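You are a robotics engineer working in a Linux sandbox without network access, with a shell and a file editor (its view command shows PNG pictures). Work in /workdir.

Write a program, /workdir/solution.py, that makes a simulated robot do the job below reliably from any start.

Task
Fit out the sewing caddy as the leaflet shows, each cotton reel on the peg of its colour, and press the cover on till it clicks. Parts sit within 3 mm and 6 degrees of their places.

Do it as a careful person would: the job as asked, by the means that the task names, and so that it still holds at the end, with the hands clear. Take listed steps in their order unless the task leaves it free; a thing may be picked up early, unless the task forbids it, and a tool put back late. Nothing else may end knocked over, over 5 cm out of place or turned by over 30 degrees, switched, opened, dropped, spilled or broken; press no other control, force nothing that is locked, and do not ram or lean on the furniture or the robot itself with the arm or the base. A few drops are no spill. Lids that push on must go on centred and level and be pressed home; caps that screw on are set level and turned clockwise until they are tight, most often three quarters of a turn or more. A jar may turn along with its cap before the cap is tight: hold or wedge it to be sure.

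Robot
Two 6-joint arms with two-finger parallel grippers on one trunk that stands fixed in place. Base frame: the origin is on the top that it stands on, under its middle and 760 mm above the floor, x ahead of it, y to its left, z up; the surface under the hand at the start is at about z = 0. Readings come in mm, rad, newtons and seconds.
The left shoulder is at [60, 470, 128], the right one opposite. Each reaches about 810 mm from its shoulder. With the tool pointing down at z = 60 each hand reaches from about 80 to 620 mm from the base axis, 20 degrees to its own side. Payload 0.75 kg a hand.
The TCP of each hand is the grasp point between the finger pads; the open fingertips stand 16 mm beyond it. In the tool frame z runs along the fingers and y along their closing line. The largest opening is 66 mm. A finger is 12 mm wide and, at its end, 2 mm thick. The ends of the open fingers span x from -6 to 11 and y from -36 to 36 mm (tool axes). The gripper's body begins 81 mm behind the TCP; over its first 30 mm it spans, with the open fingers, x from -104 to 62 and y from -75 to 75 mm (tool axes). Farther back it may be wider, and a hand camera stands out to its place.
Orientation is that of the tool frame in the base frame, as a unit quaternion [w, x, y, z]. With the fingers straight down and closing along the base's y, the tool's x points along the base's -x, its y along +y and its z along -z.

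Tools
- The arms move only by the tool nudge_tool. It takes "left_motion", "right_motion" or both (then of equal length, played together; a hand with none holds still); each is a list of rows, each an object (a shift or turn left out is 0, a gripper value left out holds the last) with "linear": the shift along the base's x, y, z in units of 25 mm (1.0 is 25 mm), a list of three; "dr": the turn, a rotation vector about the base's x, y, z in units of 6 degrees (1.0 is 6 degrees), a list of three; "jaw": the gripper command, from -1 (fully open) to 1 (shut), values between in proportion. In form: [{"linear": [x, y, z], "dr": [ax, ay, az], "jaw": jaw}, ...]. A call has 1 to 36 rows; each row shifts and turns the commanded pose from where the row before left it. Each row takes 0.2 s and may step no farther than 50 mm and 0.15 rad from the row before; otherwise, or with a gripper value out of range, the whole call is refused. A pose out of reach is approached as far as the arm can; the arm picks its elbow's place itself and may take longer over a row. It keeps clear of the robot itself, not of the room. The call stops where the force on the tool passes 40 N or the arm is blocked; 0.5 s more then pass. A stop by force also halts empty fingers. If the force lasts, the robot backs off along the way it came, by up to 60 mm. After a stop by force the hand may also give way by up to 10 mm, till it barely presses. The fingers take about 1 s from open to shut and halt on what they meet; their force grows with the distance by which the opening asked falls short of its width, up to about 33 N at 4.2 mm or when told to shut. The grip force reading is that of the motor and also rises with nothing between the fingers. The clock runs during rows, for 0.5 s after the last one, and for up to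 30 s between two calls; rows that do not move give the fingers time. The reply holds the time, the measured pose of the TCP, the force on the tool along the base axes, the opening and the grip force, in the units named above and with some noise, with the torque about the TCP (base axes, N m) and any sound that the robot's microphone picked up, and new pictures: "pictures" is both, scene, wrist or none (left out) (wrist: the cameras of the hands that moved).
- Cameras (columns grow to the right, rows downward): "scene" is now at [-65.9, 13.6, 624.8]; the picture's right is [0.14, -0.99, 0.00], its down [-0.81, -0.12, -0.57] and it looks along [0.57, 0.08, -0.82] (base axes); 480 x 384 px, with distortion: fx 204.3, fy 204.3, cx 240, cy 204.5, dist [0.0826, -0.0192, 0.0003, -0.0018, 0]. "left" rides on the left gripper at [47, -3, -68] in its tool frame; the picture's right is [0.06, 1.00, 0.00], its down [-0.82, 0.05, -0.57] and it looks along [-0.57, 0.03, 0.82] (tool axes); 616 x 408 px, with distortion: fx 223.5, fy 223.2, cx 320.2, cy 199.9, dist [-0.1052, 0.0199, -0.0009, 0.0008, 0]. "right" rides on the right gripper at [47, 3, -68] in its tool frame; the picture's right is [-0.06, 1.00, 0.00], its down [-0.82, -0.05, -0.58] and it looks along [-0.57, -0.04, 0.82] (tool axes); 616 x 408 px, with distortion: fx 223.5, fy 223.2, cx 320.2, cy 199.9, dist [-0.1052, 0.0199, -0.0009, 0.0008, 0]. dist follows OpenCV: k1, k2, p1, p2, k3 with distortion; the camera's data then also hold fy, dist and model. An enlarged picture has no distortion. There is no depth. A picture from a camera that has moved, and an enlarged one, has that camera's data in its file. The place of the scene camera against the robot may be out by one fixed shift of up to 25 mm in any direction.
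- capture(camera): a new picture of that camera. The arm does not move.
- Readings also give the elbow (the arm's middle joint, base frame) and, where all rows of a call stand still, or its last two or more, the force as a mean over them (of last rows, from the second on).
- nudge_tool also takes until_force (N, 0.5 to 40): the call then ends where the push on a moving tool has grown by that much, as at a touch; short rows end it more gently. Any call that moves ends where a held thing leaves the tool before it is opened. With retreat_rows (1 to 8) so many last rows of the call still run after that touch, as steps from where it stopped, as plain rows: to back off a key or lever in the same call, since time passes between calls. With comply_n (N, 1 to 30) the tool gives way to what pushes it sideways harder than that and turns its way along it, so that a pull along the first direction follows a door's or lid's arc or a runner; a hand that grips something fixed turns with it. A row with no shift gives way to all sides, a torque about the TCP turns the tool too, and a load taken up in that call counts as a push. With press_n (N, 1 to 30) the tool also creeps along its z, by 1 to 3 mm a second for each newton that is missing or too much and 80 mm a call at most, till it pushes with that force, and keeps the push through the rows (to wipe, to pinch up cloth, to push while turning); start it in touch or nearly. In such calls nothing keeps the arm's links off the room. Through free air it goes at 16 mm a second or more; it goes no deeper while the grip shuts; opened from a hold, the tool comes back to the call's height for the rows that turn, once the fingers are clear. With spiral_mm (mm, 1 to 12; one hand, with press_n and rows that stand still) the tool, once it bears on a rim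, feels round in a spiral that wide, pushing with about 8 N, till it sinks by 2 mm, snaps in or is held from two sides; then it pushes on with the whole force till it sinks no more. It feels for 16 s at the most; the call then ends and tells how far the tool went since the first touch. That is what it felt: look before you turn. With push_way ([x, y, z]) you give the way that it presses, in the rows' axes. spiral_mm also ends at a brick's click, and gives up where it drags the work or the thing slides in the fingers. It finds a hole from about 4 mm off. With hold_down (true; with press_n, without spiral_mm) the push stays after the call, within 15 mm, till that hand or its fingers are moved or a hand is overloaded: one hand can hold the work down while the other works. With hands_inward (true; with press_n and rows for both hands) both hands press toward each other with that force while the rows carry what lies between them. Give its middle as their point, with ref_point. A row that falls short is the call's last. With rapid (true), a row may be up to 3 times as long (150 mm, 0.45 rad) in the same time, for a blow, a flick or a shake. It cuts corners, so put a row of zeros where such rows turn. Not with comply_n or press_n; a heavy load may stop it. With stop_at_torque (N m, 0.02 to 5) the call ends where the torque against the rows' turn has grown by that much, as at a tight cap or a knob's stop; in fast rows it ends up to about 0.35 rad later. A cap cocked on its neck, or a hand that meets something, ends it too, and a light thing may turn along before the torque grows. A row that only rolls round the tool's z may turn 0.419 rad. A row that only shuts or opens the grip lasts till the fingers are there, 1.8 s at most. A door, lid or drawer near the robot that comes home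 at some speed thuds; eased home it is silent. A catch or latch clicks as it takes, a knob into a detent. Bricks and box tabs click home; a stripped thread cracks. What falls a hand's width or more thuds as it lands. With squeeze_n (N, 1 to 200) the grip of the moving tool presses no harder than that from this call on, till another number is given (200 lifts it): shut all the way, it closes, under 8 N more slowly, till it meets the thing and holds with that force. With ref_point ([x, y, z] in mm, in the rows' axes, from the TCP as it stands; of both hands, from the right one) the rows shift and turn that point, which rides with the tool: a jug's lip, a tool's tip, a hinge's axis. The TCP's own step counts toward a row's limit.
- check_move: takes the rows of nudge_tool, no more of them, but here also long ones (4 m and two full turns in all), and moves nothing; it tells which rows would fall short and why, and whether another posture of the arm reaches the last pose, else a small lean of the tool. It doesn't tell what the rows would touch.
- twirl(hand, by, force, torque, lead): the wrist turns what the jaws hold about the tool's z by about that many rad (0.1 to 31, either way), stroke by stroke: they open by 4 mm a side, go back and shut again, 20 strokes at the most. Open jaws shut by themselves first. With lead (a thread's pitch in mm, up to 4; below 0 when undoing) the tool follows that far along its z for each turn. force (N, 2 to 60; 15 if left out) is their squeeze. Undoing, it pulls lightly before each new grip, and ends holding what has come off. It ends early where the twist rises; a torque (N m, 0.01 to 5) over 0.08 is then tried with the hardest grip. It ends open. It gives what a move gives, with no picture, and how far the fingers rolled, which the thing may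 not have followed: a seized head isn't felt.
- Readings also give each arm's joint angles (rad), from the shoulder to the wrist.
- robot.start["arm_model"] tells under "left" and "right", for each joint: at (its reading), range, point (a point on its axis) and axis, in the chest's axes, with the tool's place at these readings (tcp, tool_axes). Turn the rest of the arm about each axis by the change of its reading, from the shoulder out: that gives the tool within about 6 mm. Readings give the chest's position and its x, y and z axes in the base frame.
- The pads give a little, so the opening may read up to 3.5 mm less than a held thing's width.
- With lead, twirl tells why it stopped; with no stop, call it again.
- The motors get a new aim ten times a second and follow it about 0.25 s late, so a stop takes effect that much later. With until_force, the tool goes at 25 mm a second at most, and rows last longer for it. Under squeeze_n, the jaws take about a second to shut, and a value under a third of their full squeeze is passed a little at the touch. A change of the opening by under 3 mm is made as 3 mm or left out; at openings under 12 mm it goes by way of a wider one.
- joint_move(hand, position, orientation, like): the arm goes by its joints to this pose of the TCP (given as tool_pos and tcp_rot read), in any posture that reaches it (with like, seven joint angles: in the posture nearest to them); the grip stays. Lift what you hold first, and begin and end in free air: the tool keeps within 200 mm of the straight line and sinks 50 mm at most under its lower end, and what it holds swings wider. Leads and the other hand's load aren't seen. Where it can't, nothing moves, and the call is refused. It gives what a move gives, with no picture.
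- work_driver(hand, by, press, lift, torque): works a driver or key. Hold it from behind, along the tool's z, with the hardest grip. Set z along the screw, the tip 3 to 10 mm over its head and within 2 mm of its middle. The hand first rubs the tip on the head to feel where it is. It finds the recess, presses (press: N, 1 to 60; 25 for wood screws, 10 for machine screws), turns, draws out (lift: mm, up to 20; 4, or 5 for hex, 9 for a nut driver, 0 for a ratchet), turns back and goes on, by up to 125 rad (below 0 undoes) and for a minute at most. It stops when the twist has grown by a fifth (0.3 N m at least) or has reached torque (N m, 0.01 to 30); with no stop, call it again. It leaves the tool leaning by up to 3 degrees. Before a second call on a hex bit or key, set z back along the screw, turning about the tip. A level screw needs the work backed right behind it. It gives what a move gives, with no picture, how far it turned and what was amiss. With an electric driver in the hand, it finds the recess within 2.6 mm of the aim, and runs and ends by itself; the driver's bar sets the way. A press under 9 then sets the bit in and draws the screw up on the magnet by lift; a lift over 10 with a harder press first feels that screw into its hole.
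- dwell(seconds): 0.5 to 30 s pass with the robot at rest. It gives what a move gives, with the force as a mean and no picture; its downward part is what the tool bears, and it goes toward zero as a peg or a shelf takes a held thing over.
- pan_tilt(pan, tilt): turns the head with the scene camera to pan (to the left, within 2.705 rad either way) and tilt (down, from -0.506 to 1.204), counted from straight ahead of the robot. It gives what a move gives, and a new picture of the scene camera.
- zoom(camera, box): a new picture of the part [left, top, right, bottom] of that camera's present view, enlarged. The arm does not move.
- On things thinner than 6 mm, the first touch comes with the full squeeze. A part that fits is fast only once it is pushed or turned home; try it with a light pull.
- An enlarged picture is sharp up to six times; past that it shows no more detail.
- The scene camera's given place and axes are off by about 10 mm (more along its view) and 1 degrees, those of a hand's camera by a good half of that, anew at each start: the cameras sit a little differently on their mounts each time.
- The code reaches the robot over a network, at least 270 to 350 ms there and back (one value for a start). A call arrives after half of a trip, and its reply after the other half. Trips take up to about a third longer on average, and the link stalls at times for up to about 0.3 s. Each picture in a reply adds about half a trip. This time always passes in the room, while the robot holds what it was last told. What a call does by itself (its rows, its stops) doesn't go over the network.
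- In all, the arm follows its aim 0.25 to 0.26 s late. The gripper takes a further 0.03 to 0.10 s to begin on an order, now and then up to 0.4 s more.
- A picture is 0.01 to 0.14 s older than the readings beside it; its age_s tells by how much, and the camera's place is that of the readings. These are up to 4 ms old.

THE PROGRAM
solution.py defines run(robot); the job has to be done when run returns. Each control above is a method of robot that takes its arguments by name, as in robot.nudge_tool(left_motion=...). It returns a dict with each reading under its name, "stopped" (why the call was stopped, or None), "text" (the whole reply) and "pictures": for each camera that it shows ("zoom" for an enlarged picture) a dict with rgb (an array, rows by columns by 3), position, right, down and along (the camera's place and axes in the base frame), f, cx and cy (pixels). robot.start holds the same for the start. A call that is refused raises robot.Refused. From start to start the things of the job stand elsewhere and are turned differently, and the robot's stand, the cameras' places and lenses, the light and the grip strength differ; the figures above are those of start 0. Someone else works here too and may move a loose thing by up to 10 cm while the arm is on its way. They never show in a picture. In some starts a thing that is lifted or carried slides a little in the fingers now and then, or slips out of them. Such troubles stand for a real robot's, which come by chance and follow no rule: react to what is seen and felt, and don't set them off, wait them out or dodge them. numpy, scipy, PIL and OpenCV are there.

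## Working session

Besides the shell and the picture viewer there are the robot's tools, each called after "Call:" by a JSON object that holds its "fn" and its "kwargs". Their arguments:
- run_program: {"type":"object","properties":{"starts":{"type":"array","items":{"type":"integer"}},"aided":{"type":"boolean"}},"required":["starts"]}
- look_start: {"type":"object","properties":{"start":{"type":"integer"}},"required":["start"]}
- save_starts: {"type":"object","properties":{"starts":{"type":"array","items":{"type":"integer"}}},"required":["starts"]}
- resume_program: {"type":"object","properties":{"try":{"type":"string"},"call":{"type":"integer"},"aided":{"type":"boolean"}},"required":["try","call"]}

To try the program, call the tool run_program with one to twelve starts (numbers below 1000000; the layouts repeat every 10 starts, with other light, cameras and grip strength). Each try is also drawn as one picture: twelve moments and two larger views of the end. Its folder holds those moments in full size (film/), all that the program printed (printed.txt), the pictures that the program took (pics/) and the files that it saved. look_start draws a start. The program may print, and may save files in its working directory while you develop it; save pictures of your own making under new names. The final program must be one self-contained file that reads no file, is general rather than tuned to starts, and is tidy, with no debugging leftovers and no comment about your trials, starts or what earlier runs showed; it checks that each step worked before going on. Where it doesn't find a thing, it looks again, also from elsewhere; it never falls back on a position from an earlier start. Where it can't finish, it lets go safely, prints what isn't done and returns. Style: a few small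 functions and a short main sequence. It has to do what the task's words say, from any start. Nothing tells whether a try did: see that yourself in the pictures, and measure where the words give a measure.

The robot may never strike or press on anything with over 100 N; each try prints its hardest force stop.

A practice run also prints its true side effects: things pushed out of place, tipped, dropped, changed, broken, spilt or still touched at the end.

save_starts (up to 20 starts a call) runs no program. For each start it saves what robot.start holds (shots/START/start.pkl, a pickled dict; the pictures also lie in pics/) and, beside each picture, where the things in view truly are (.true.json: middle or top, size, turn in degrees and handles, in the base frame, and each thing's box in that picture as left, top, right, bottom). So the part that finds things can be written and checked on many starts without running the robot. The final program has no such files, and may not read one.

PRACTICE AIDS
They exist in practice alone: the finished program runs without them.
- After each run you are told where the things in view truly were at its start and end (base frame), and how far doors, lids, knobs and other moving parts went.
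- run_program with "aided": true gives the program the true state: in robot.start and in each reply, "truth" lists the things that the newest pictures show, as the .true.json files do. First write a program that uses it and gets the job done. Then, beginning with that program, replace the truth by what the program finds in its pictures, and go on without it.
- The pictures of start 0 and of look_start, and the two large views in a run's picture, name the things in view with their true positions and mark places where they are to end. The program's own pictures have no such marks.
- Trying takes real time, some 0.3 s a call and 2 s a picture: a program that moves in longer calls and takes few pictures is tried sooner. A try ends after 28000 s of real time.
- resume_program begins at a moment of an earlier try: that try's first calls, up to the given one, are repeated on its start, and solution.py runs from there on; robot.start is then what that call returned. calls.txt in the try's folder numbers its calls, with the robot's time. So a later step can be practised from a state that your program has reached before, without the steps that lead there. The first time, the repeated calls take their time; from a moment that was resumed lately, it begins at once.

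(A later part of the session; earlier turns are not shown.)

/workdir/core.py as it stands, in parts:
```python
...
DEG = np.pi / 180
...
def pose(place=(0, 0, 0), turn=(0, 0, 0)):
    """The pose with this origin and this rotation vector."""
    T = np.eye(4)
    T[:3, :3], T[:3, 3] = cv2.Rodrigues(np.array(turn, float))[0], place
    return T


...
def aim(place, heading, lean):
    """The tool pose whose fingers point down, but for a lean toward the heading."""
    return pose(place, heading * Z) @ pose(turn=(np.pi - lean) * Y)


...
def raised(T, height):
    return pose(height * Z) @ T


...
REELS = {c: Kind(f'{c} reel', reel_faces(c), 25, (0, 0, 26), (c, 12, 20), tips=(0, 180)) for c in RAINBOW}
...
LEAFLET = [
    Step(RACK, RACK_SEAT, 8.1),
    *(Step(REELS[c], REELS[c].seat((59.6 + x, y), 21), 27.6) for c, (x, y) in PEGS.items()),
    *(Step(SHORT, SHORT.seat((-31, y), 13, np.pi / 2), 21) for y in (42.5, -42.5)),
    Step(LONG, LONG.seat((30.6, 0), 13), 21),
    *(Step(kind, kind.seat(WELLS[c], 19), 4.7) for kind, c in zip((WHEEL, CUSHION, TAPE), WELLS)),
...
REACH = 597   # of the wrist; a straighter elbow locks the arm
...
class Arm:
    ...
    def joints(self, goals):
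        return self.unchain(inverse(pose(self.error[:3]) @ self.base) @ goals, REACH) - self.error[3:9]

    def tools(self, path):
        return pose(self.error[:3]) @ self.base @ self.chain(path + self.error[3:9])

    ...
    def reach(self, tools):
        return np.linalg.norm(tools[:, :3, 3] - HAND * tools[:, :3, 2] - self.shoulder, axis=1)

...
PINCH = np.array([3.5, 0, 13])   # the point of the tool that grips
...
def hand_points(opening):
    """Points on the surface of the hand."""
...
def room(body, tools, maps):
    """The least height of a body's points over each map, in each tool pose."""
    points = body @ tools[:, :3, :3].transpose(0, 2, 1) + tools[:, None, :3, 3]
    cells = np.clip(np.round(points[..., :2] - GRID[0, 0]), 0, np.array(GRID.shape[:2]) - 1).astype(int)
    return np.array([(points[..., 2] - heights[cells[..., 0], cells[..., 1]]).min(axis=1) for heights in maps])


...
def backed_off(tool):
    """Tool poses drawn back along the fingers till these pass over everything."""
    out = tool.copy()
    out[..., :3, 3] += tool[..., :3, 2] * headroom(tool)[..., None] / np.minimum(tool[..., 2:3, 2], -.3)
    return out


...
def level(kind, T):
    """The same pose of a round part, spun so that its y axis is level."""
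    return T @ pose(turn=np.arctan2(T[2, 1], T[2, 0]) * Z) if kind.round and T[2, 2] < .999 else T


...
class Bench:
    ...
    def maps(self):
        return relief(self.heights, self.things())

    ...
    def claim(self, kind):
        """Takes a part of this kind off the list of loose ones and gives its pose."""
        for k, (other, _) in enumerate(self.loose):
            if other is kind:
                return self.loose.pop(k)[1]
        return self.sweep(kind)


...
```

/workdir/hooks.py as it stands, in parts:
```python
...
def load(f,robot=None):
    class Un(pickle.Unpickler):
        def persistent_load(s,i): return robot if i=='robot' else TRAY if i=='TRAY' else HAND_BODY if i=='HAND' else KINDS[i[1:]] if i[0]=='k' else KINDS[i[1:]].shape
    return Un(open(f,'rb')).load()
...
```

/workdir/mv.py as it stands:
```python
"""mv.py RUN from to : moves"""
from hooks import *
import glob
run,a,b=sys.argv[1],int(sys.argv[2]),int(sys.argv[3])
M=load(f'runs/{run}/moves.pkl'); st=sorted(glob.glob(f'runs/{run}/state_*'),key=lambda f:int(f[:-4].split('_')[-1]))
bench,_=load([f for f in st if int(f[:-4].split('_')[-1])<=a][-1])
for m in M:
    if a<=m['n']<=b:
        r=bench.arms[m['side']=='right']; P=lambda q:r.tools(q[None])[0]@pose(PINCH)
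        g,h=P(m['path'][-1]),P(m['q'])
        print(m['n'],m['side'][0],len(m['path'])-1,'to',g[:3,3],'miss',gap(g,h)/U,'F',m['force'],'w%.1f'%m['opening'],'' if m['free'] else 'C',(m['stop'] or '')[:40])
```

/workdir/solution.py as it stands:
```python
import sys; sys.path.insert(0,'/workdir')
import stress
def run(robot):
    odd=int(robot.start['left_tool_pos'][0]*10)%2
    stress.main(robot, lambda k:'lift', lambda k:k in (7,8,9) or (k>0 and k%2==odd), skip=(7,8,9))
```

View /workdir/v/a.png

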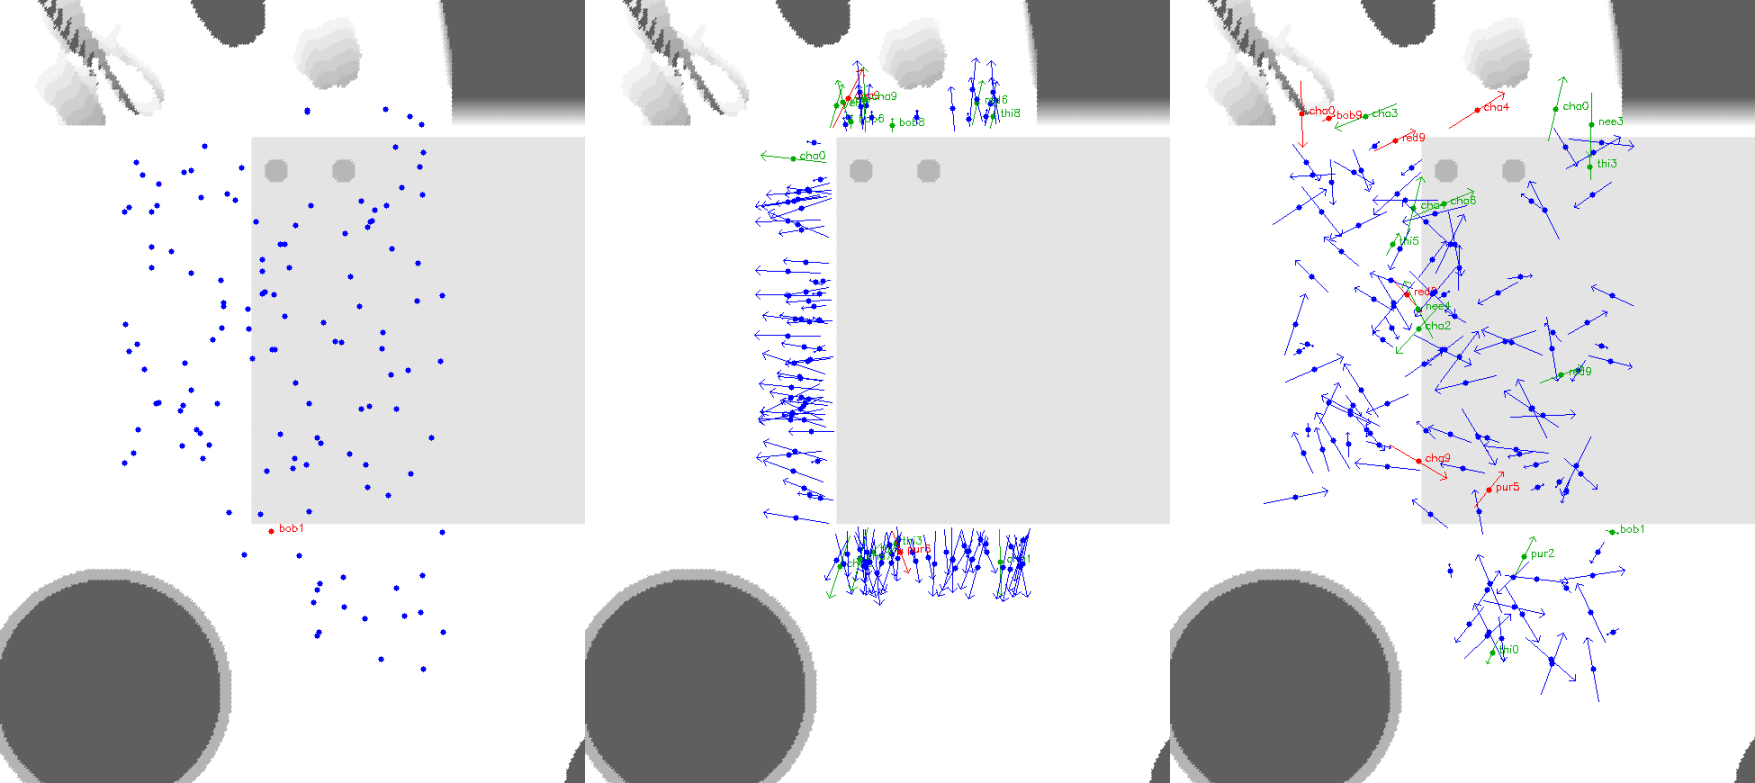

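```bash
cd /workdir; export OMP_NUM_THREADS=1 OPENBLAS_NUM_THREADS=1; cat > t51.py <<'E'
from hooks import *
import glob
core.plan=RAW['plan']
cases=sum((pickle.load(open(f'v/bad_{m}.pkl','rb')) for m in ('up','edge','lying')),[])
b,_=load(glob.glob('runs/031_start1005/state_03_260.pkl')[0]); cases.append((b,3,[T for k,T in b.loose if k is REELS['yellow']][0]))
def pickable(b,kind,T,m,spare=12,tilt=.3,shallows=(0,2.5)):
    best=np.inf
    starts=np.array([level(kind,T@e)@t for e in kind.ends for t in kind.turns])
    for lean in range(-60,151,10):
        for sh in shallows:
            g=aim(kind.grip,kind.heading,lean*DEG)@pose(-PINCH-sh*Z); tools=starts@g; arm=b.arms[0]
            ok=abs(tools[:,2,1])<tilt
            for TT in (tools,raised(tools,80),backed_off(tools)):
                q=arm.joints(TT); ok&=((q>arm.limits[:,0]+.15)&(q<arm.limits[:,1]-.15)).all(axis=1)&(arm.reach(TT)<REACH)&(q[:,4]>.3)&(abs(q[:,3])<2)&(TT[:,2,2]<-.45)
            if ok.any(): best=min(best,-room(hand_points(kind.width+spare),tools[ok],m[-1:]).max())
    return -best
for run,k,T in cases:
    b=load(sorted(glob.glob(run+'/state_%02d_*'%k))[-1])[0] if isinstance(run,str) else run; kind=LEAFLET[k].kind; b.claim(kind); m=b.maps()
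    near=min((np.linalg.norm(t[:2,3]-T[:2,3]),kk.name) for kk,t in b.loose); L=b.loose; b.loose=[]; m0=b.maps(); b.loose=L
    print(kind.name,T[:3,3],T[:3,2],'near %.0f %s'%near,'| room %.1f alone %.1f narrow %.1f tilt %.1f shallow %.1f all %.1f'%(pickable(b,kind,T,m),pickable(b,kind,T,m0),pickable(b,kind,T,m,6),pickable(b,kind,T,m,12,.55),pickable(b,kind,T,m,shallows=(5,)),pickable(b,kind,T,m,6,.55,(0,2.5,5))))
E
python t51.py
```

```text
bobbin [-106.6  308.6    6. ] [0. 0. 1.] near 116 bobbin | room -1.7 alone -1.7 narrow -1.7 tilt -1.7 shallow 0.8 all 3.4
chalk pencil [278.4 316.3   7.5] [ 0.9 -0.4  0. ] near 54 needle case | room -12.2 alone 4.7 narrow -21.5 tilt -0.6 shallow -9.9 all 2.3
purple reel [-124.8  269.8   12.6] [-0.9 -0.4  0. ] near 21 bobbin | room -3.0 alone 12.2 narrow -3.3 tilt 0.5 shallow 0.4 all 4.1
red reel [103.7 339.4  12.6] [-0.7 -0.7  0. ] near 37 needle wheel | room -1.5 alone 6.9 narrow -0.7 tilt -1.5 shallow 0.8 all 1.7
purple reel [-69.3 266.6  21.8] [ 0.8 -0.6  0. ] near 22 thimble | room -2.6 alone 12.2 narrow -1.9 tilt 0.5 shallow 0.7 all 4.9
bobbin [260.8 408.6  10.3] [ 0.4 -0.9  0. ] near 271 bobbin | room -5.3 alone -5.3 narrow -5.4 tilt -2.0 shallow -4.3 all 3.2
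chalk pencil [264.4 432.6   7.5] [-1. -0.  0.] near 185 needle case | room -1.7 alone -1.7 narrow 1.6 tilt -1.7 shallow 2.9 all 3.7
red reel [240.6 350.   12.6] [ 0.4 -0.9  0. ] near 20 chalk pencil | room -45.1 alone 12.2 narrow -45.1 tilt -45.1 shallow -39.5 all -39.5
chalk pencil [267.6 277.    7.5] [ 0.5 -0.8  0. ] near 41 needle case | room 4.0 alone 4.0 narrow 4.0 tilt 4.0 shallow 5.9 all 5.9
chalk pencil [-44.4 329.2   7.5] [-0.5 -0.9  0. ] near 44 bobbin | room -2.0 alone -2.0 narrow -2.0 tilt -2.0 shallow 0.5 all 0.5
yellow reel [245.9 145.1  20.1] [-0.9  0.4  0.3] near 72 short divider | room -0.2 alone 10.3 narrow -0.9 tilt 6.7 shallow -0.2 all 9.8
```

```bash
cd /workdir; export OMP_NUM_THREADS=1 OPENBLAS_NUM_THREADS=1; python mv.py 030_start50 556 566; python mv.py 030_start50 581 592;  python mv.py 030_start46 240 250; python mv.py 030_start46 566 576; grep -ah 'settled' runs/03[01]*/log.txt | awk '{print $4}' | sort -n | uniq -c | tr '\n' ' '; grep -ah 'settled.*FAILED' runs/031*/log.txt | cut -c1-70
```

```text
557 l 2 to [  1.3 -83.6  71.1] miss [-1.6  0.9 -6.2  0.6 -0.1 -0. ] F [-1.9, 3.3, -2.0] w19.0  
560 l 1 to [  1.3 -83.5  68.3] miss [-0.7  0.6 -2.7  0.3  0.3 -0.1] F [-2.0, 3.7, -1.8] w19.0  
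561 l 2 to [  1.3 -83.5  68.3] miss [-0.3 -1.5  1.4 -0.2  0.   0.1] F [-2.4, 5.7, -2.5] w19.0  
562 l 1 to [  1.3 -83.6  69.5] miss [ 1.5 -0.7  3.7 -0.2 -0.3 -0.1] F [-3.2, 6.0, -1.7] w19.0  
563 l 2 to [  1.3 -83.7  56.3] miss [ 0.2 -1.2  1.1 -0.   0.   0. ] F [2.0, -4.5, -0.3] w19.0 C 
564 l 2 to [  1.3 -83.5  47.4] miss [ 0.3 -0.7 -2.1 -0.   0.  -0. ] F [3.1, -7.5, -0.6] w19.0 C 
565 l 2 to [  1.3 -83.5  35.3] miss [ 0.3 -0.6  1.3 -0.3 -0.1  0. ] F [0.1, 0.1, -0.4] w19.0 C 
566 l 1 to [  1.3 -83.5  33.3] miss [ 0.5 -1.   3.1 -0.3 -0.2  0. ] F [-1.8, 3.5, -0.1] w19.0 C 
583 l 2 to [  1.5 -84.2  70.9] miss [ 1.2 -1.   3.4 -0.2 -0.3  0.1] F [-3.7, 6.6, -0.6] w18.7  
586 l 1 to [  1.4 -84.2  68. ] miss [ 0.4 -0.3 -2.5  0.3 -0.   0. ] F [-4.2, 8.8, -2.7] w18.7  
587 l 2 to [  1.4 -84.2  68. ] miss [-0.1 -0.7 -7.4 -0.1  0.2 -0. ] F [3.4, -8.2, 0.0] w18.7  
588 l 2 to [  1.4 -84.2  68. ] miss [ 0.1 -0.1 -7.1  0.1  0.  -0. ] F [3.3, -7.8, -3.8] w18.7  
589 l 2 to [  1.4 -84.2  56. ] miss [ 0.  -0.4  2.9 -0.2 -0.1 -0. ] F [3.3, -8.9, 1.4] w18.7 C 
590 l 2 to [  1.4 -84.2  48.9] miss [-0.3 -0.3  0.9 -0.1 -0.1  0.1] F [0.6, -1.3, -3.2] w18.7 C 
591 l 1 to [  1.4 -84.2  45. ] miss [-0.1 -0.5  2.8 -0.2  0.   0.2] F [1.7, -3.1, 1.0] w18.7 C 
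241 l 3 to [  64.2 -100.2   80. ] miss [ 1.  -1.1  1.3 -0.1 -0.1  0.1] F [3.8, -4.7, 0.7] w23.0  
244 l 1 to [  64.2 -100.1   77.3] miss [-0.9 -0.  -2.  -0.   0.2  0.1] F [1.2, -1.9, -0.3] w23.0  
245 l 2 to [  64.1 -100.1   77.3] miss [ 0.2  0.3 -3.9  0.1  0.   0.3] F [3.7, -6.0, 0.1] w23.0  
246 l 2 to [  64.1 -100.    77.3] miss [-1.3  0.4 -5.3  0.3  0.4  0.2] F [-0.7, -1.9, -3.5] w23.0  
247 l 2 to [  64.1 -100.2   65.3] miss [-0.4  0.3  3.  -0.  -0.1 -0.1] F [-1.8, 2.4, -1.4] w23.0 C 
248 l 2 to [  64.2 -100.1   58.2] miss [-1.7  0.2  1.2  0.1  0.  -0.3] F [0.4, 0.7, -0.5] w23.0 C 
249 l 2 to [  64.2 -100.1   49.4] miss [-2.3 -0.3  4.3 -0.3  0.1 -0.2] F [-0.3, -0.3, 0.4] w23.0 C 
250 l 2 to [  64.2 -100.1   43.7] miss [-1.1  0.5  4.7 -0.  -0.2 -0.4] F [-3.8, 3.0, -0.9] w23.0 C 
567 l 2 to [  2.9 -85.   72.9] miss [-0.1 -1.4 -2.3 -0.1 -0.  -0. ] F [4.2, -11.1, 2.1] w19.4  
570 l 1 to [  2.7 -84.9  69.9] miss [ 0.1 -1.3  0.1 -0.3 -0.   0.1] F [3.6, -8.1, 0.8] w19.4  
571 l 1 to [  2.7 -84.9  69.9] miss [ 0.1 -1.1 -0.1 -0.4 -0.   0.1] F [4.0, -6.4, 0.7] w19.4  
572 l 1 to [  2.7 -84.9  69.6] miss [-1.2  2.  -2.6  0.4  0.4  0.2] F [-2.0, 1.6, -1.8] w19.4  
573 l 2 to [  2.7 -85.   57.9] miss [-0.2  0.1  3.5 -0.1  0.   0.2] F [-5.9, 11.2, -1.9] w19.4 C 
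574 l 2 to [  2.7 -84.9  51.3] miss [-0.5 -0.  -2.8  0.3 -0.   0. ] F [-2.2, 3.8, -3.7] w19.4 C 
575 l 2 to [  2.7 -84.9  38.5] miss [-0.2 -0.  -0.3  0.  -0.1 -0. ] F [-2.3, 2.7, -3.0] w19.4 C 
576 l 1 to [  2.7 -84.9  34.9] miss [ 0.1 -0.7  3.1 -0.2 -0.3 -0. ] F [0.9, -2.6, 2.4] w19.4 C 
    190 0     209 1     101 2      80 3      38 4      34 5      27 6      26 7      70 8 
```

```bash
cd /workdir; ls; wc -l src/*.py; cat build.sh wrapper.py
```

```text
__pycache__
ba.py
ba1.py
ba2.py
ba3.py
ba4.py
build.sh
core.py
dev.py
dm.py
ds.py
dt.py
dv.py
e.py
ed.py
fin.py
fz.py
hooks.py
keep
kin.py
lg.sh
mont.py
mv.py
old.py
old2.py
ov.py
pics
pv.py
rect.py
runs
sc.py
shots
sm.py
solution.py
src
src_026
src_028
src_030
st.py
start0
stress.py
sv.py
t1.py
t10.py
t11.py
t12.py
t13.py
t14.py
t15.py
t16.py
t17.py
t18.py
t19.py
t2.py
t20.py
t21.py
t22.py
t23.py
t24.py
t25.py
t26.py
t27.py
t28.py
t29.py
t3.py
t30.py
t31.py
t32.py
t33.py
t34.py
t35.py
t36.py
t37.py
t38.py
t39.py
t4.py
t40.py
t41.py
t42.py
t43.py
t44.py
t45.py
t46.py
t47.py
t48.py
t5.py
t50.py
t51.py
t6.py
t7.py
t8.py
t9.py
tools.py
v
vis.py
wrapper.py
   75 src/00_head.py
   97 src/10_shape.py
  132 src/20_things.py
  200 src/30_vision.py
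  197 src/35_find.py
  295 src/40_arm.py
   82 src/50_setup.py
  115 src/55_plan.py
  134 src/60_bench.py
  220 src/70_handle.py
   64 src/90_main.py
 1611 total
#!/bin/bash
# builds core.py (everything but dev hooks) and solution.py
cd /workdir; cat src/[0-9]*.py > core.py
import sys; sys.path.insert(0,'/workdir')
import hooks
def run(robot): hooks.main(robot)
```

```bash
cd /workdir; cat src/00_head.py src/10_shape.py src/20_things.py
```

```text
"""Fit out the sewing caddy as its leaflet shows and press the cover on.

Every thing is known by its shape and colours, and is placed in the pictures by fitting the
edges of that shape. The caddy is the common reference: the scene camera and both arms are
calibrated on it, and a held part is steered home by looking at part and caddy together.
Units are mm, rad and N. Poses are 4 x 4 matrices in the caddy's frame: its origin lies on
the desk under the middle of the tray, and its x runs from the wells to the reels.
"""
import contextlib
import itertools
from collections import namedtuple

import cv2
import numpy as np
from scipy.spatial.transform import Rotation

X, Y, Z = np.eye(3)
DEG = np.pi / 180


# ---------------------------------------------------------------- poses

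def pose(place=(0, 0, 0), turn=(0, 0, 0)):
    """The pose with this origin and this rotation vector."""
    T = np.eye(4)
    T[:3, :3], T[:3, 3] = cv2.Rodrigues(np.array(turn, float))[0], place
    return T


def poses(places, turns):
    """An array of poses from their origins and a Rotation that holds as many turns."""
    T = np.tile(np.eye(4), (len(turns), 1, 1))
    T[:, :3, :3], T[:, :3, 3] = turns.as_matrix(), places
    return T


def aim(place, heading, lean):
    """The tool pose whose fingers point down, but for a lean toward the heading."""
    return pose(place, heading * Z) @ pose(turn=(np.pi - lean) * Y)


def inverse(T):
    return np.linalg.inv(T)


def apply(T, points):
    return np.asarray(points, float) @ T[:3, :3].T + T[:3, 3]


def unit(v):
    return v / (np.linalg.norm(v, axis=-1, keepdims=True) + 1e-12)


def moved(T, step):
    """T shifted by step[:3] and turned about its own origin by step[3:], both in fixed axes."""
    out = pose(turn=step[3:]) @ T
    out[:3, 3] = T[:3, 3] + step[:3]
    return out


def raised(T, height):
    return pose(height * Z) @ T


def gap(A, B):
    """The step that moves pose A to pose B."""
    turn = Rotation.from_matrix(B[:3, :3] @ A[:3, :3].T).as_rotvec()
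    return np.r_[B[:3, 3] - A[:3, 3], turn]


def spread(*sigmas):
    """Covariance of a pose from three spreads in mm and three in degrees."""
    return np.diag((np.array(sigmas, float) * [1, 1, 1, DEG, DEG, DEG]) ** 2)


# ---------------------------------------------------------------- shapes

# Hue, hue tolerance, least and most saturation. Where two faces meet, the earlier colour
# names the edge. 'light' is brighter than what lies beside it and 'dark' darker; 'grey' and
# 'any' take whatever edge there is; 'none' only hides what lies behind it.
COLOURS = {
    'red': (1, 9, .56, 2), 'orange': (24, 7, .64, 2), 'yellow': (51, 6, .62, 2),
    'green': (131, 18, .38, 2), 'blue': (223, 8, .52, 2), 'purple': (269, 14, .4, 2),
    'pink': (337, 11, .26, .58), 'rose': (0, 10, .16, .66), 'brass': (45, 6, .48, .86),
    'gold': (39, 8, .5, .9), 'brown': (24, 6.5, .36, .78), 'wood': (33, 8, .28, .58), 'sky': (195, 25, .17, .55),
    'tray': (207, 11, .45, 2), 'dark': (0, 999, -1, 2), 'white': (0, 999, -1, .24),
    'light': (0, 999, -1, .24), 'grey': (0, 999, -1, .27), 'steel': (0, 999, -1, .42), 'any': (0, 999, -1, 2),
    'none': (0, -999, -1, 2)}
NAMES = list(COLOURS)
RANGES = np.array(list(COLOURS.values()), np.float32)
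DARK, WHITE, LIGHT, GREY, STEEL, ANY, NONE = range(len(NAMES) - 7, len(NAMES))


def loft(rings, colours):
    """Coloured quads between closed rings that run anticlockwise, listed from the top down."""
    rings = np.array(rings, float)
    ahead = np.roll(rings, -1, axis=1)
    quads = np.stack([rings[:-1], rings[1:], ahead[1:], ahead[:-1]], axis=2)
    return [(q, NAMES.index(c)) for band, c in zip(quads, colours.split()) for q in band]


def lathe(profile, colours, at=(0, 0), sides=24):
    """A round body from its (radius, height) profile."""
    a = np.arange(sides) * 2 * np.pi / sides
    ring = np.c_[np.cos(a), np.sin(a), 0 * a] * (1 + 2.5 / sides ** 2)
    return loft([ring * r + [*at, z] for r, z in profile], colours)


def oblong(half_x, half_y, corner, z, at=(0, 0)):
    """A ring in the form of a rectangle with round corners."""
    points = []
    for k, (sx, sy) in enumerate(((1, 1), (-1, 1), (-1, -1), (1, -1))):
        a = (k + np.linspace(0, 1, 4)) * np.pi / 2
        middle = np.array([sx * (half_x - corner), sy * (half_y - corner)])
        arc = middle + corner * np.c_[np.cos(a), np.sin(a)]
        side = -2 * middle * ((1, 0), (0, 1))[k % 2]
        points += [*arc, *(arc[-1] + side * t for t in np.arange(1, 6) / 6)]
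    return np.c_[np.array(points) + at, np.full(len(points), z)]


def block(half_x, half_y, corner, low, high, colours, at=(0, 0)):
    """A closed block; the colours are those of its top, sides and bottom."""
    return loft([oblong(s * half_x, s * half_y, s * corner, z, at)
                 for s, z in ((0, high), (1, high), (1, low), (0, low))], colours)


class Shape:
    """A coloured surface, with sample points along its edges and spots on its faces."""

    def __init__(self, faces, spacing=3.0, origin=(0, 0, 0)):
        self.quads = np.array([q for q, _ in faces]) - origin
        self.colour = np.array([c for _, c in faces] + [NONE])
        self.centre = self.quads.mean(axis=1)
        cross = np.cross(self.quads[:, 2] - self.quads[:, 0], self.quads[:, 3] - self.quads[:, 1])
        self.normal = unit(cross)
        corners = [[tuple(p) for p in q] for q in self.quads.round(3).tolist()]
        owner = {(a, b): i for i, q in enumerate(corners)
                 for a, b in zip(q, q[1:] + q[:1]) if a != b}
        rows = []
        for (a, b), i in owner.items():
            j = owner.get((b, a), -1)
            a, b = np.array(a), np.array(b)
            if self.colour[i] == NONE:
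                continue
            convex = j < 0 or (self.centre[j] - a) @ self.normal[i] < -1e-3
            if convex or self.colour[i] < self.colour[j] or self.normal[i] @ self.normal[j] < .8:
                n = int(np.linalg.norm(b - a) / spacing) + 1
                rows += [(*(a + (b - a) * (k + .5) / n), *unit(b - a), i, j, convex)
                         for k in range(n)]
        rows = np.array(rows).reshape(-1, 9)
        self.point, self.tangent = rows[:, :3], rows[:, 3:6]
        self.face, self.other, self.convex = rows[:, 6:].astype(int).T
        area = np.linalg.norm(cross, axis=1) * (self.colour[:-1] < ANY)
        random = np.random.default_rng(0)
        self.spot_face = random.choice(len(area), 600, p=area / area.sum())
        u, v = random.random((2, 600, 1))
        a, b, c, d = self.quads[self.spot_face].transpose(1, 0, 2)
        self.spot = (a + u * (b - a)) * (1 - v) + (d + u * (c - d)) * v

    def facing(self, eye):
        return ((eye - self.centre) * self.normal).sum(axis=1) > 0

    def edges(self, eye, creases=False):
        """Points, tangents and colours of the outlines, colour borders and creases seen from eye."""
        front = np.r_[self.facing(eye), False]
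        mine, others = self.colour[self.face], self.colour[self.other]
        sharp = (self.normal[self.face] * self.normal[self.other]).sum(axis=1) < .8
        crease = creases & sharp & (mine == others) & (self.face < self.other) & front[self.other]
        seen = front[self.face] & (crease | np.where(front[self.other], mine < others, self.convex > 0))
        return self.point[seen], self.tangent[seen], np.where(crease, ANY, mine)[seen]


# ---------------------------------------------------------------- the things of the job

RAINBOW = ('red', 'orange', 'yellow', 'green', 'blue', 'purple')
PEGS = {c: (4.1, 100 - 40 * i) for i, c in enumerate(RAINBOW)}
WELLS = {'red': (-50, 85), 'pink': (-50, 0), 'yellow': (-50, -85)}
CUPS = {'brown': (0, 17), 'white': (0, -17)}
POST, SPINDLE, PINS = (2, 85), (2, -85), ((59.6, 80), (59.6, -40))


def tray_faces():
    """The tray about its middle, with heights counted from the desk."""
    walls = ((0, 0, 0, 13), (87.5, 127.5, 5.5, 13), (87.5, 127.5, 5.5, 34), (90.1, 130, 8, 34),
             (90.1, 130, 8, 20.8), (93.8, 134, 11.4, 20.8), (93.8, 134, 11.4, 11.3))
    faces = loft([oblong(*wall) for wall in walls], 'tray ' * 6)
    for colour, at in WELLS.items():
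        faces += lathe([(0, 19), (22.9, 19), (23.8, 19), (23.8, 23.7), (26.4, 23.7), (26.4, 13)],
                       f'{colour} none none any none', at, 32)
    for colour, at in CUPS.items():
        faces += lathe([(0, 13), (8.1, 13), (8.1, 28.8), (11.2, 28.8), (11.2, 13)],
                       f'none none {colour} {colour}', at)
    for at, tip, radius, top, pad in ((POST, 3.5, 5.5, 33, 11), (SPINDLE, 1.2, 2.5, 59, 9)):
        faces += lathe([(0, top), (tip, top), (radius, top - 2.6), (radius, 18.9), (pad, 18.9), (pad, 13)],
                       'white white white any none', at)
    for at in PINS:
        faces += lathe([(0, 21.1), (1.3, 21.1), (2.55, 18.6), (2.55, 13)], 'white ' * 3, at, 12)
    return faces


def rack_faces():
    faces = block(22.85, 117.8, 3.8, 0, 7.9, 'light light none')
    for colour, (x, y) in PEGS.items():
        faces += lathe([(0, 35.5), (1.6, 35.5), (3, 33), (3, 7.9)], f'{colour} ' * 3, (x, y), 16)
        faces += lathe([(0, 8), (5.45, 8)], colour, (-15.3, y), 16)
    for _, y in PINS:
        faces += lathe([(0, 8), (3.6, 8)], 'dark', (0, y), 12)
    return faces


def divider_faces(half):
    along = np.linspace(20, half - 3, half // 25)
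    side = [*((y, 0) for y in along), (half, 3), (half, 22), *((y, 22) for y in along[::-1]), (15, 35)]
    outline = np.array(side + [(-y, z) for y, z in side[::-1]])
    core = np.c_[outline[:, 0] * .9, np.full(len(outline), 11)]
    return loft([np.insert(ring, 0, x, axis=1) for x, ring in ((1.5, core), (1.5, outline), (-1.5, outline), (-1.5, core))],
                'grey ' * 3)


def cover_faces():
    shoulder = [(8.6 * (1 - np.sin(a)), 51.9 + 8.6 * np.cos(a)) for a in np.linspace(0, np.pi / 2, 4)]
    rings = [oblong(94 - inset, 133.2 - inset, 11 - inset, z) for inset, z in shoulder + [(0, 0)]]
    faces = loft([oblong(0, 0, 0, 60.5), *rings], 'any ' * 5) + block(6.8, 49.6, 2, 75, 81.9, 'tray ' * 3)
    for side in (1, -1):
        faces += block(24.7, 1, .4, 0, 23.1, 'tray ' * 3, (0, 135.3 * side))
        faces += block(6.8, 5.6, 2, 60.5, 75, 'none tray none', (0, 44 * side))
    return faces


def reel_faces(colour):
    half = [(0, 34), (3.5, 34), (3.5, 40), (4.95, 40), (11.25, 40), (12.5, 40), (12.5, 37.55), (12.1, 37.55)]
    colours = f'none none white {colour} white white none'.split()
    return lathe(half + [(r, 40 - z) for r, z in half[::-1]], ' '.join([*colours, colour, *colours[::-1]]))


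def disc_faces(colour, top, colours):
    return lathe(top + [(21.5, 16.1), (23, 14.5), (23, 1), (22, 0), (0, 0)], colours + f' {colour}' * 5, sides=32)


def cushion_faces():
    dome = [(21.1 * np.sin(a) ** .87, 14.3 + 17.4 * np.cos(a) ** .87) for a in np.linspace(0, 1.57, 7)]
    return lathe(dome + [(23, 13.6), (23, 1), (22, 0), (0, 0)], 'pink ' * 6 + 'wood ' * 4, sides=32)


CHALK = lathe([(0, 58), (2, 58), (7.5, 44), (7.5, 2.8), (5.5, 0), (0, 0)], 'sky sky white white white')
CASE = lathe([(0, 56), (5.8, 56), (7.5, 54), (7.5, 30.1), (7.5, 25.9), (7.5, 2), (5.8, 0), (0, 0)],
             'brown brown brown gold brown brown brown')
THIMBLE = lathe([(0, 22), (6.02, 22), (7.82, 18.85), (9, 3.5), (9.6, 2), (9.1, 0), (0, 0)], 'brass ' * 5 + 'any')
BOBBIN = lathe([(0, 12), (3, 12), (10.3, 12), (10.3, 10.9), (9.4, 10.9), (9.4, 1.1), (10.3, 1.1),
                (10.3, 0), (3, 0), (0, 0)], 'dark steel steel none grey none steel steel dark')


class Kind:
    """A kind of part. Its origin is its middle; heights are given from its foot."""

    def __init__(self, name, faces, width, grip, mark, turns=24, foot=0, tips=(0,), least=.08):
        corners = np.array([quad for quad, _ in faces]).reshape(-1, 3)
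        self.half = abs(corners).max(axis=0) * [1, 1, .5]
        self.name, self.width, self.foot, self.round = name, width, foot, turns > 2
        self.shape = Shape(faces, 2.5 if self.round else 4, self.half[2] * Z)
        self.heading, self.least = np.pi / 2 * (turns == 2), least if self.round else .4
        self.outline = len(self.shape.edges(np.array([400., 0, 400]))[0])
        self.grip = np.array(grip) - self.half[2] * Z
        self.mark = (NAMES.index(mark[0]), mark[1], (mark[2] - self.half[2]) * Z)
        self.turns = np.array([pose(turn=2 * np.pi * k / turns * Z) for k in range(turns)])
        self.ends = [pose(turn=tip * DEG * Y) for tip in tips]

    def seat(self, at, foot, turn=0):
        return pose((*at, foot + self.half[2]), turn * Z)

    def depth(self, T):
        """How far its lowest point lies under its middle in pose T."""
        return -(self.shape.quads @ T[2, :3]).min()


TRAY = Shape(tray_faces(), 5)
RACK = Kind('reel rack', rack_faces(), 46, (4.1, 0, 22), ('light', 23, 7.9), turns=1, foot=17.4)
REELS = {c: Kind(f'{c} reel', reel_faces(c), 25, (0, 0, 26), (c, 12, 20), tips=(0, 180)) for c in RAINBOW}
SHORT = Kind('short divider', divider_faces(57), 3, (0, 0, 27), ('grey', 1.5, 22), turns=2, foot=9.4, tips=(0, 6, -6))
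LONG = Kind('long divider', divider_faces(126), 3, (0, 0, 27), ('grey', 1.5, 22), turns=2, foot=9.4)
WHEEL = Kind('needle wheel', disc_faces('red', [(0, 16.3), (4, 16.3), (20, 16.3)], 'red rose'), 46, (0, 0, 11), ('rose', 18, 16))
CUSHION = Kind('pin cushion', cushion_faces(), 46, (0, 0, 11), ('pink', 18, 22))
TAPE = Kind('tape measure', disc_faces('yellow', [(0, 17.1), (7, 17.1), (7, 16.1)], 'white white'), 46, (0, 0, 11), ('yellow', 20, 10))
PENCIL = Kind('chalk pencil', CHALK, 15, (0, 0, 37), ('sky', 5, 49), least=.14)
NEEDLES = Kind('needle case', CASE, 15, (0, 0, 38), ('brown', 8, 28), tips=(0, 180), least=.15)
THIMBLE = Kind('thimble', THIMBLE, 17, (0, 0, 11), ('brass', 8, 11))
BOBBIN = Kind('bobbin', BOBBIN, 20, (0, 0, 7), ('grey', 9, 6), tips=(0, 180), least=.24)
COVER = Kind('cover', cover_faces(), 13.6, (0, 0, 75), ('tray', 6.8, 81.9), turns=2, foot=9.4)

# A step of the leaflet: the part, where it belongs, and how far it goes into or onto its holder.
Step = namedtuple('Step', 'kind seat depth')
RACK_SEAT = RACK.seat((59.6, 0), 13)
LEAFLET = [
    Step(RACK, RACK_SEAT, 8.1),
    *(Step(REELS[c], REELS[c].seat((59.6 + x, y), 21), 27.6) for c, (x, y) in PEGS.items()),
    *(Step(SHORT, SHORT.seat((-31, y), 13, np.pi / 2), 21) for y in (42.5, -42.5)),
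    Step(LONG, LONG.seat((30.6, 0), 13), 21),
    *(Step(kind, kind.seat(WELLS[c], 19), 4.7) for kind, c in zip((WHEEL, CUSHION, TAPE), WELLS)),
    *(Step(kind, kind.seat(CUPS[c], 13), 15.8) for kind, c in ((PENCIL, 'white'), (NEEDLES, 'brown'))),
    Step(THIMBLE, THIMBLE.seat(POST, 19), 14),
    *(Step(BOBBIN, BOBBIN.seat(SPINDLE, foot), 59 - foot) for foot in (19, 31, 43)),
    Step(COVER, COVER.seat((0, 0), 23), 11)]
```

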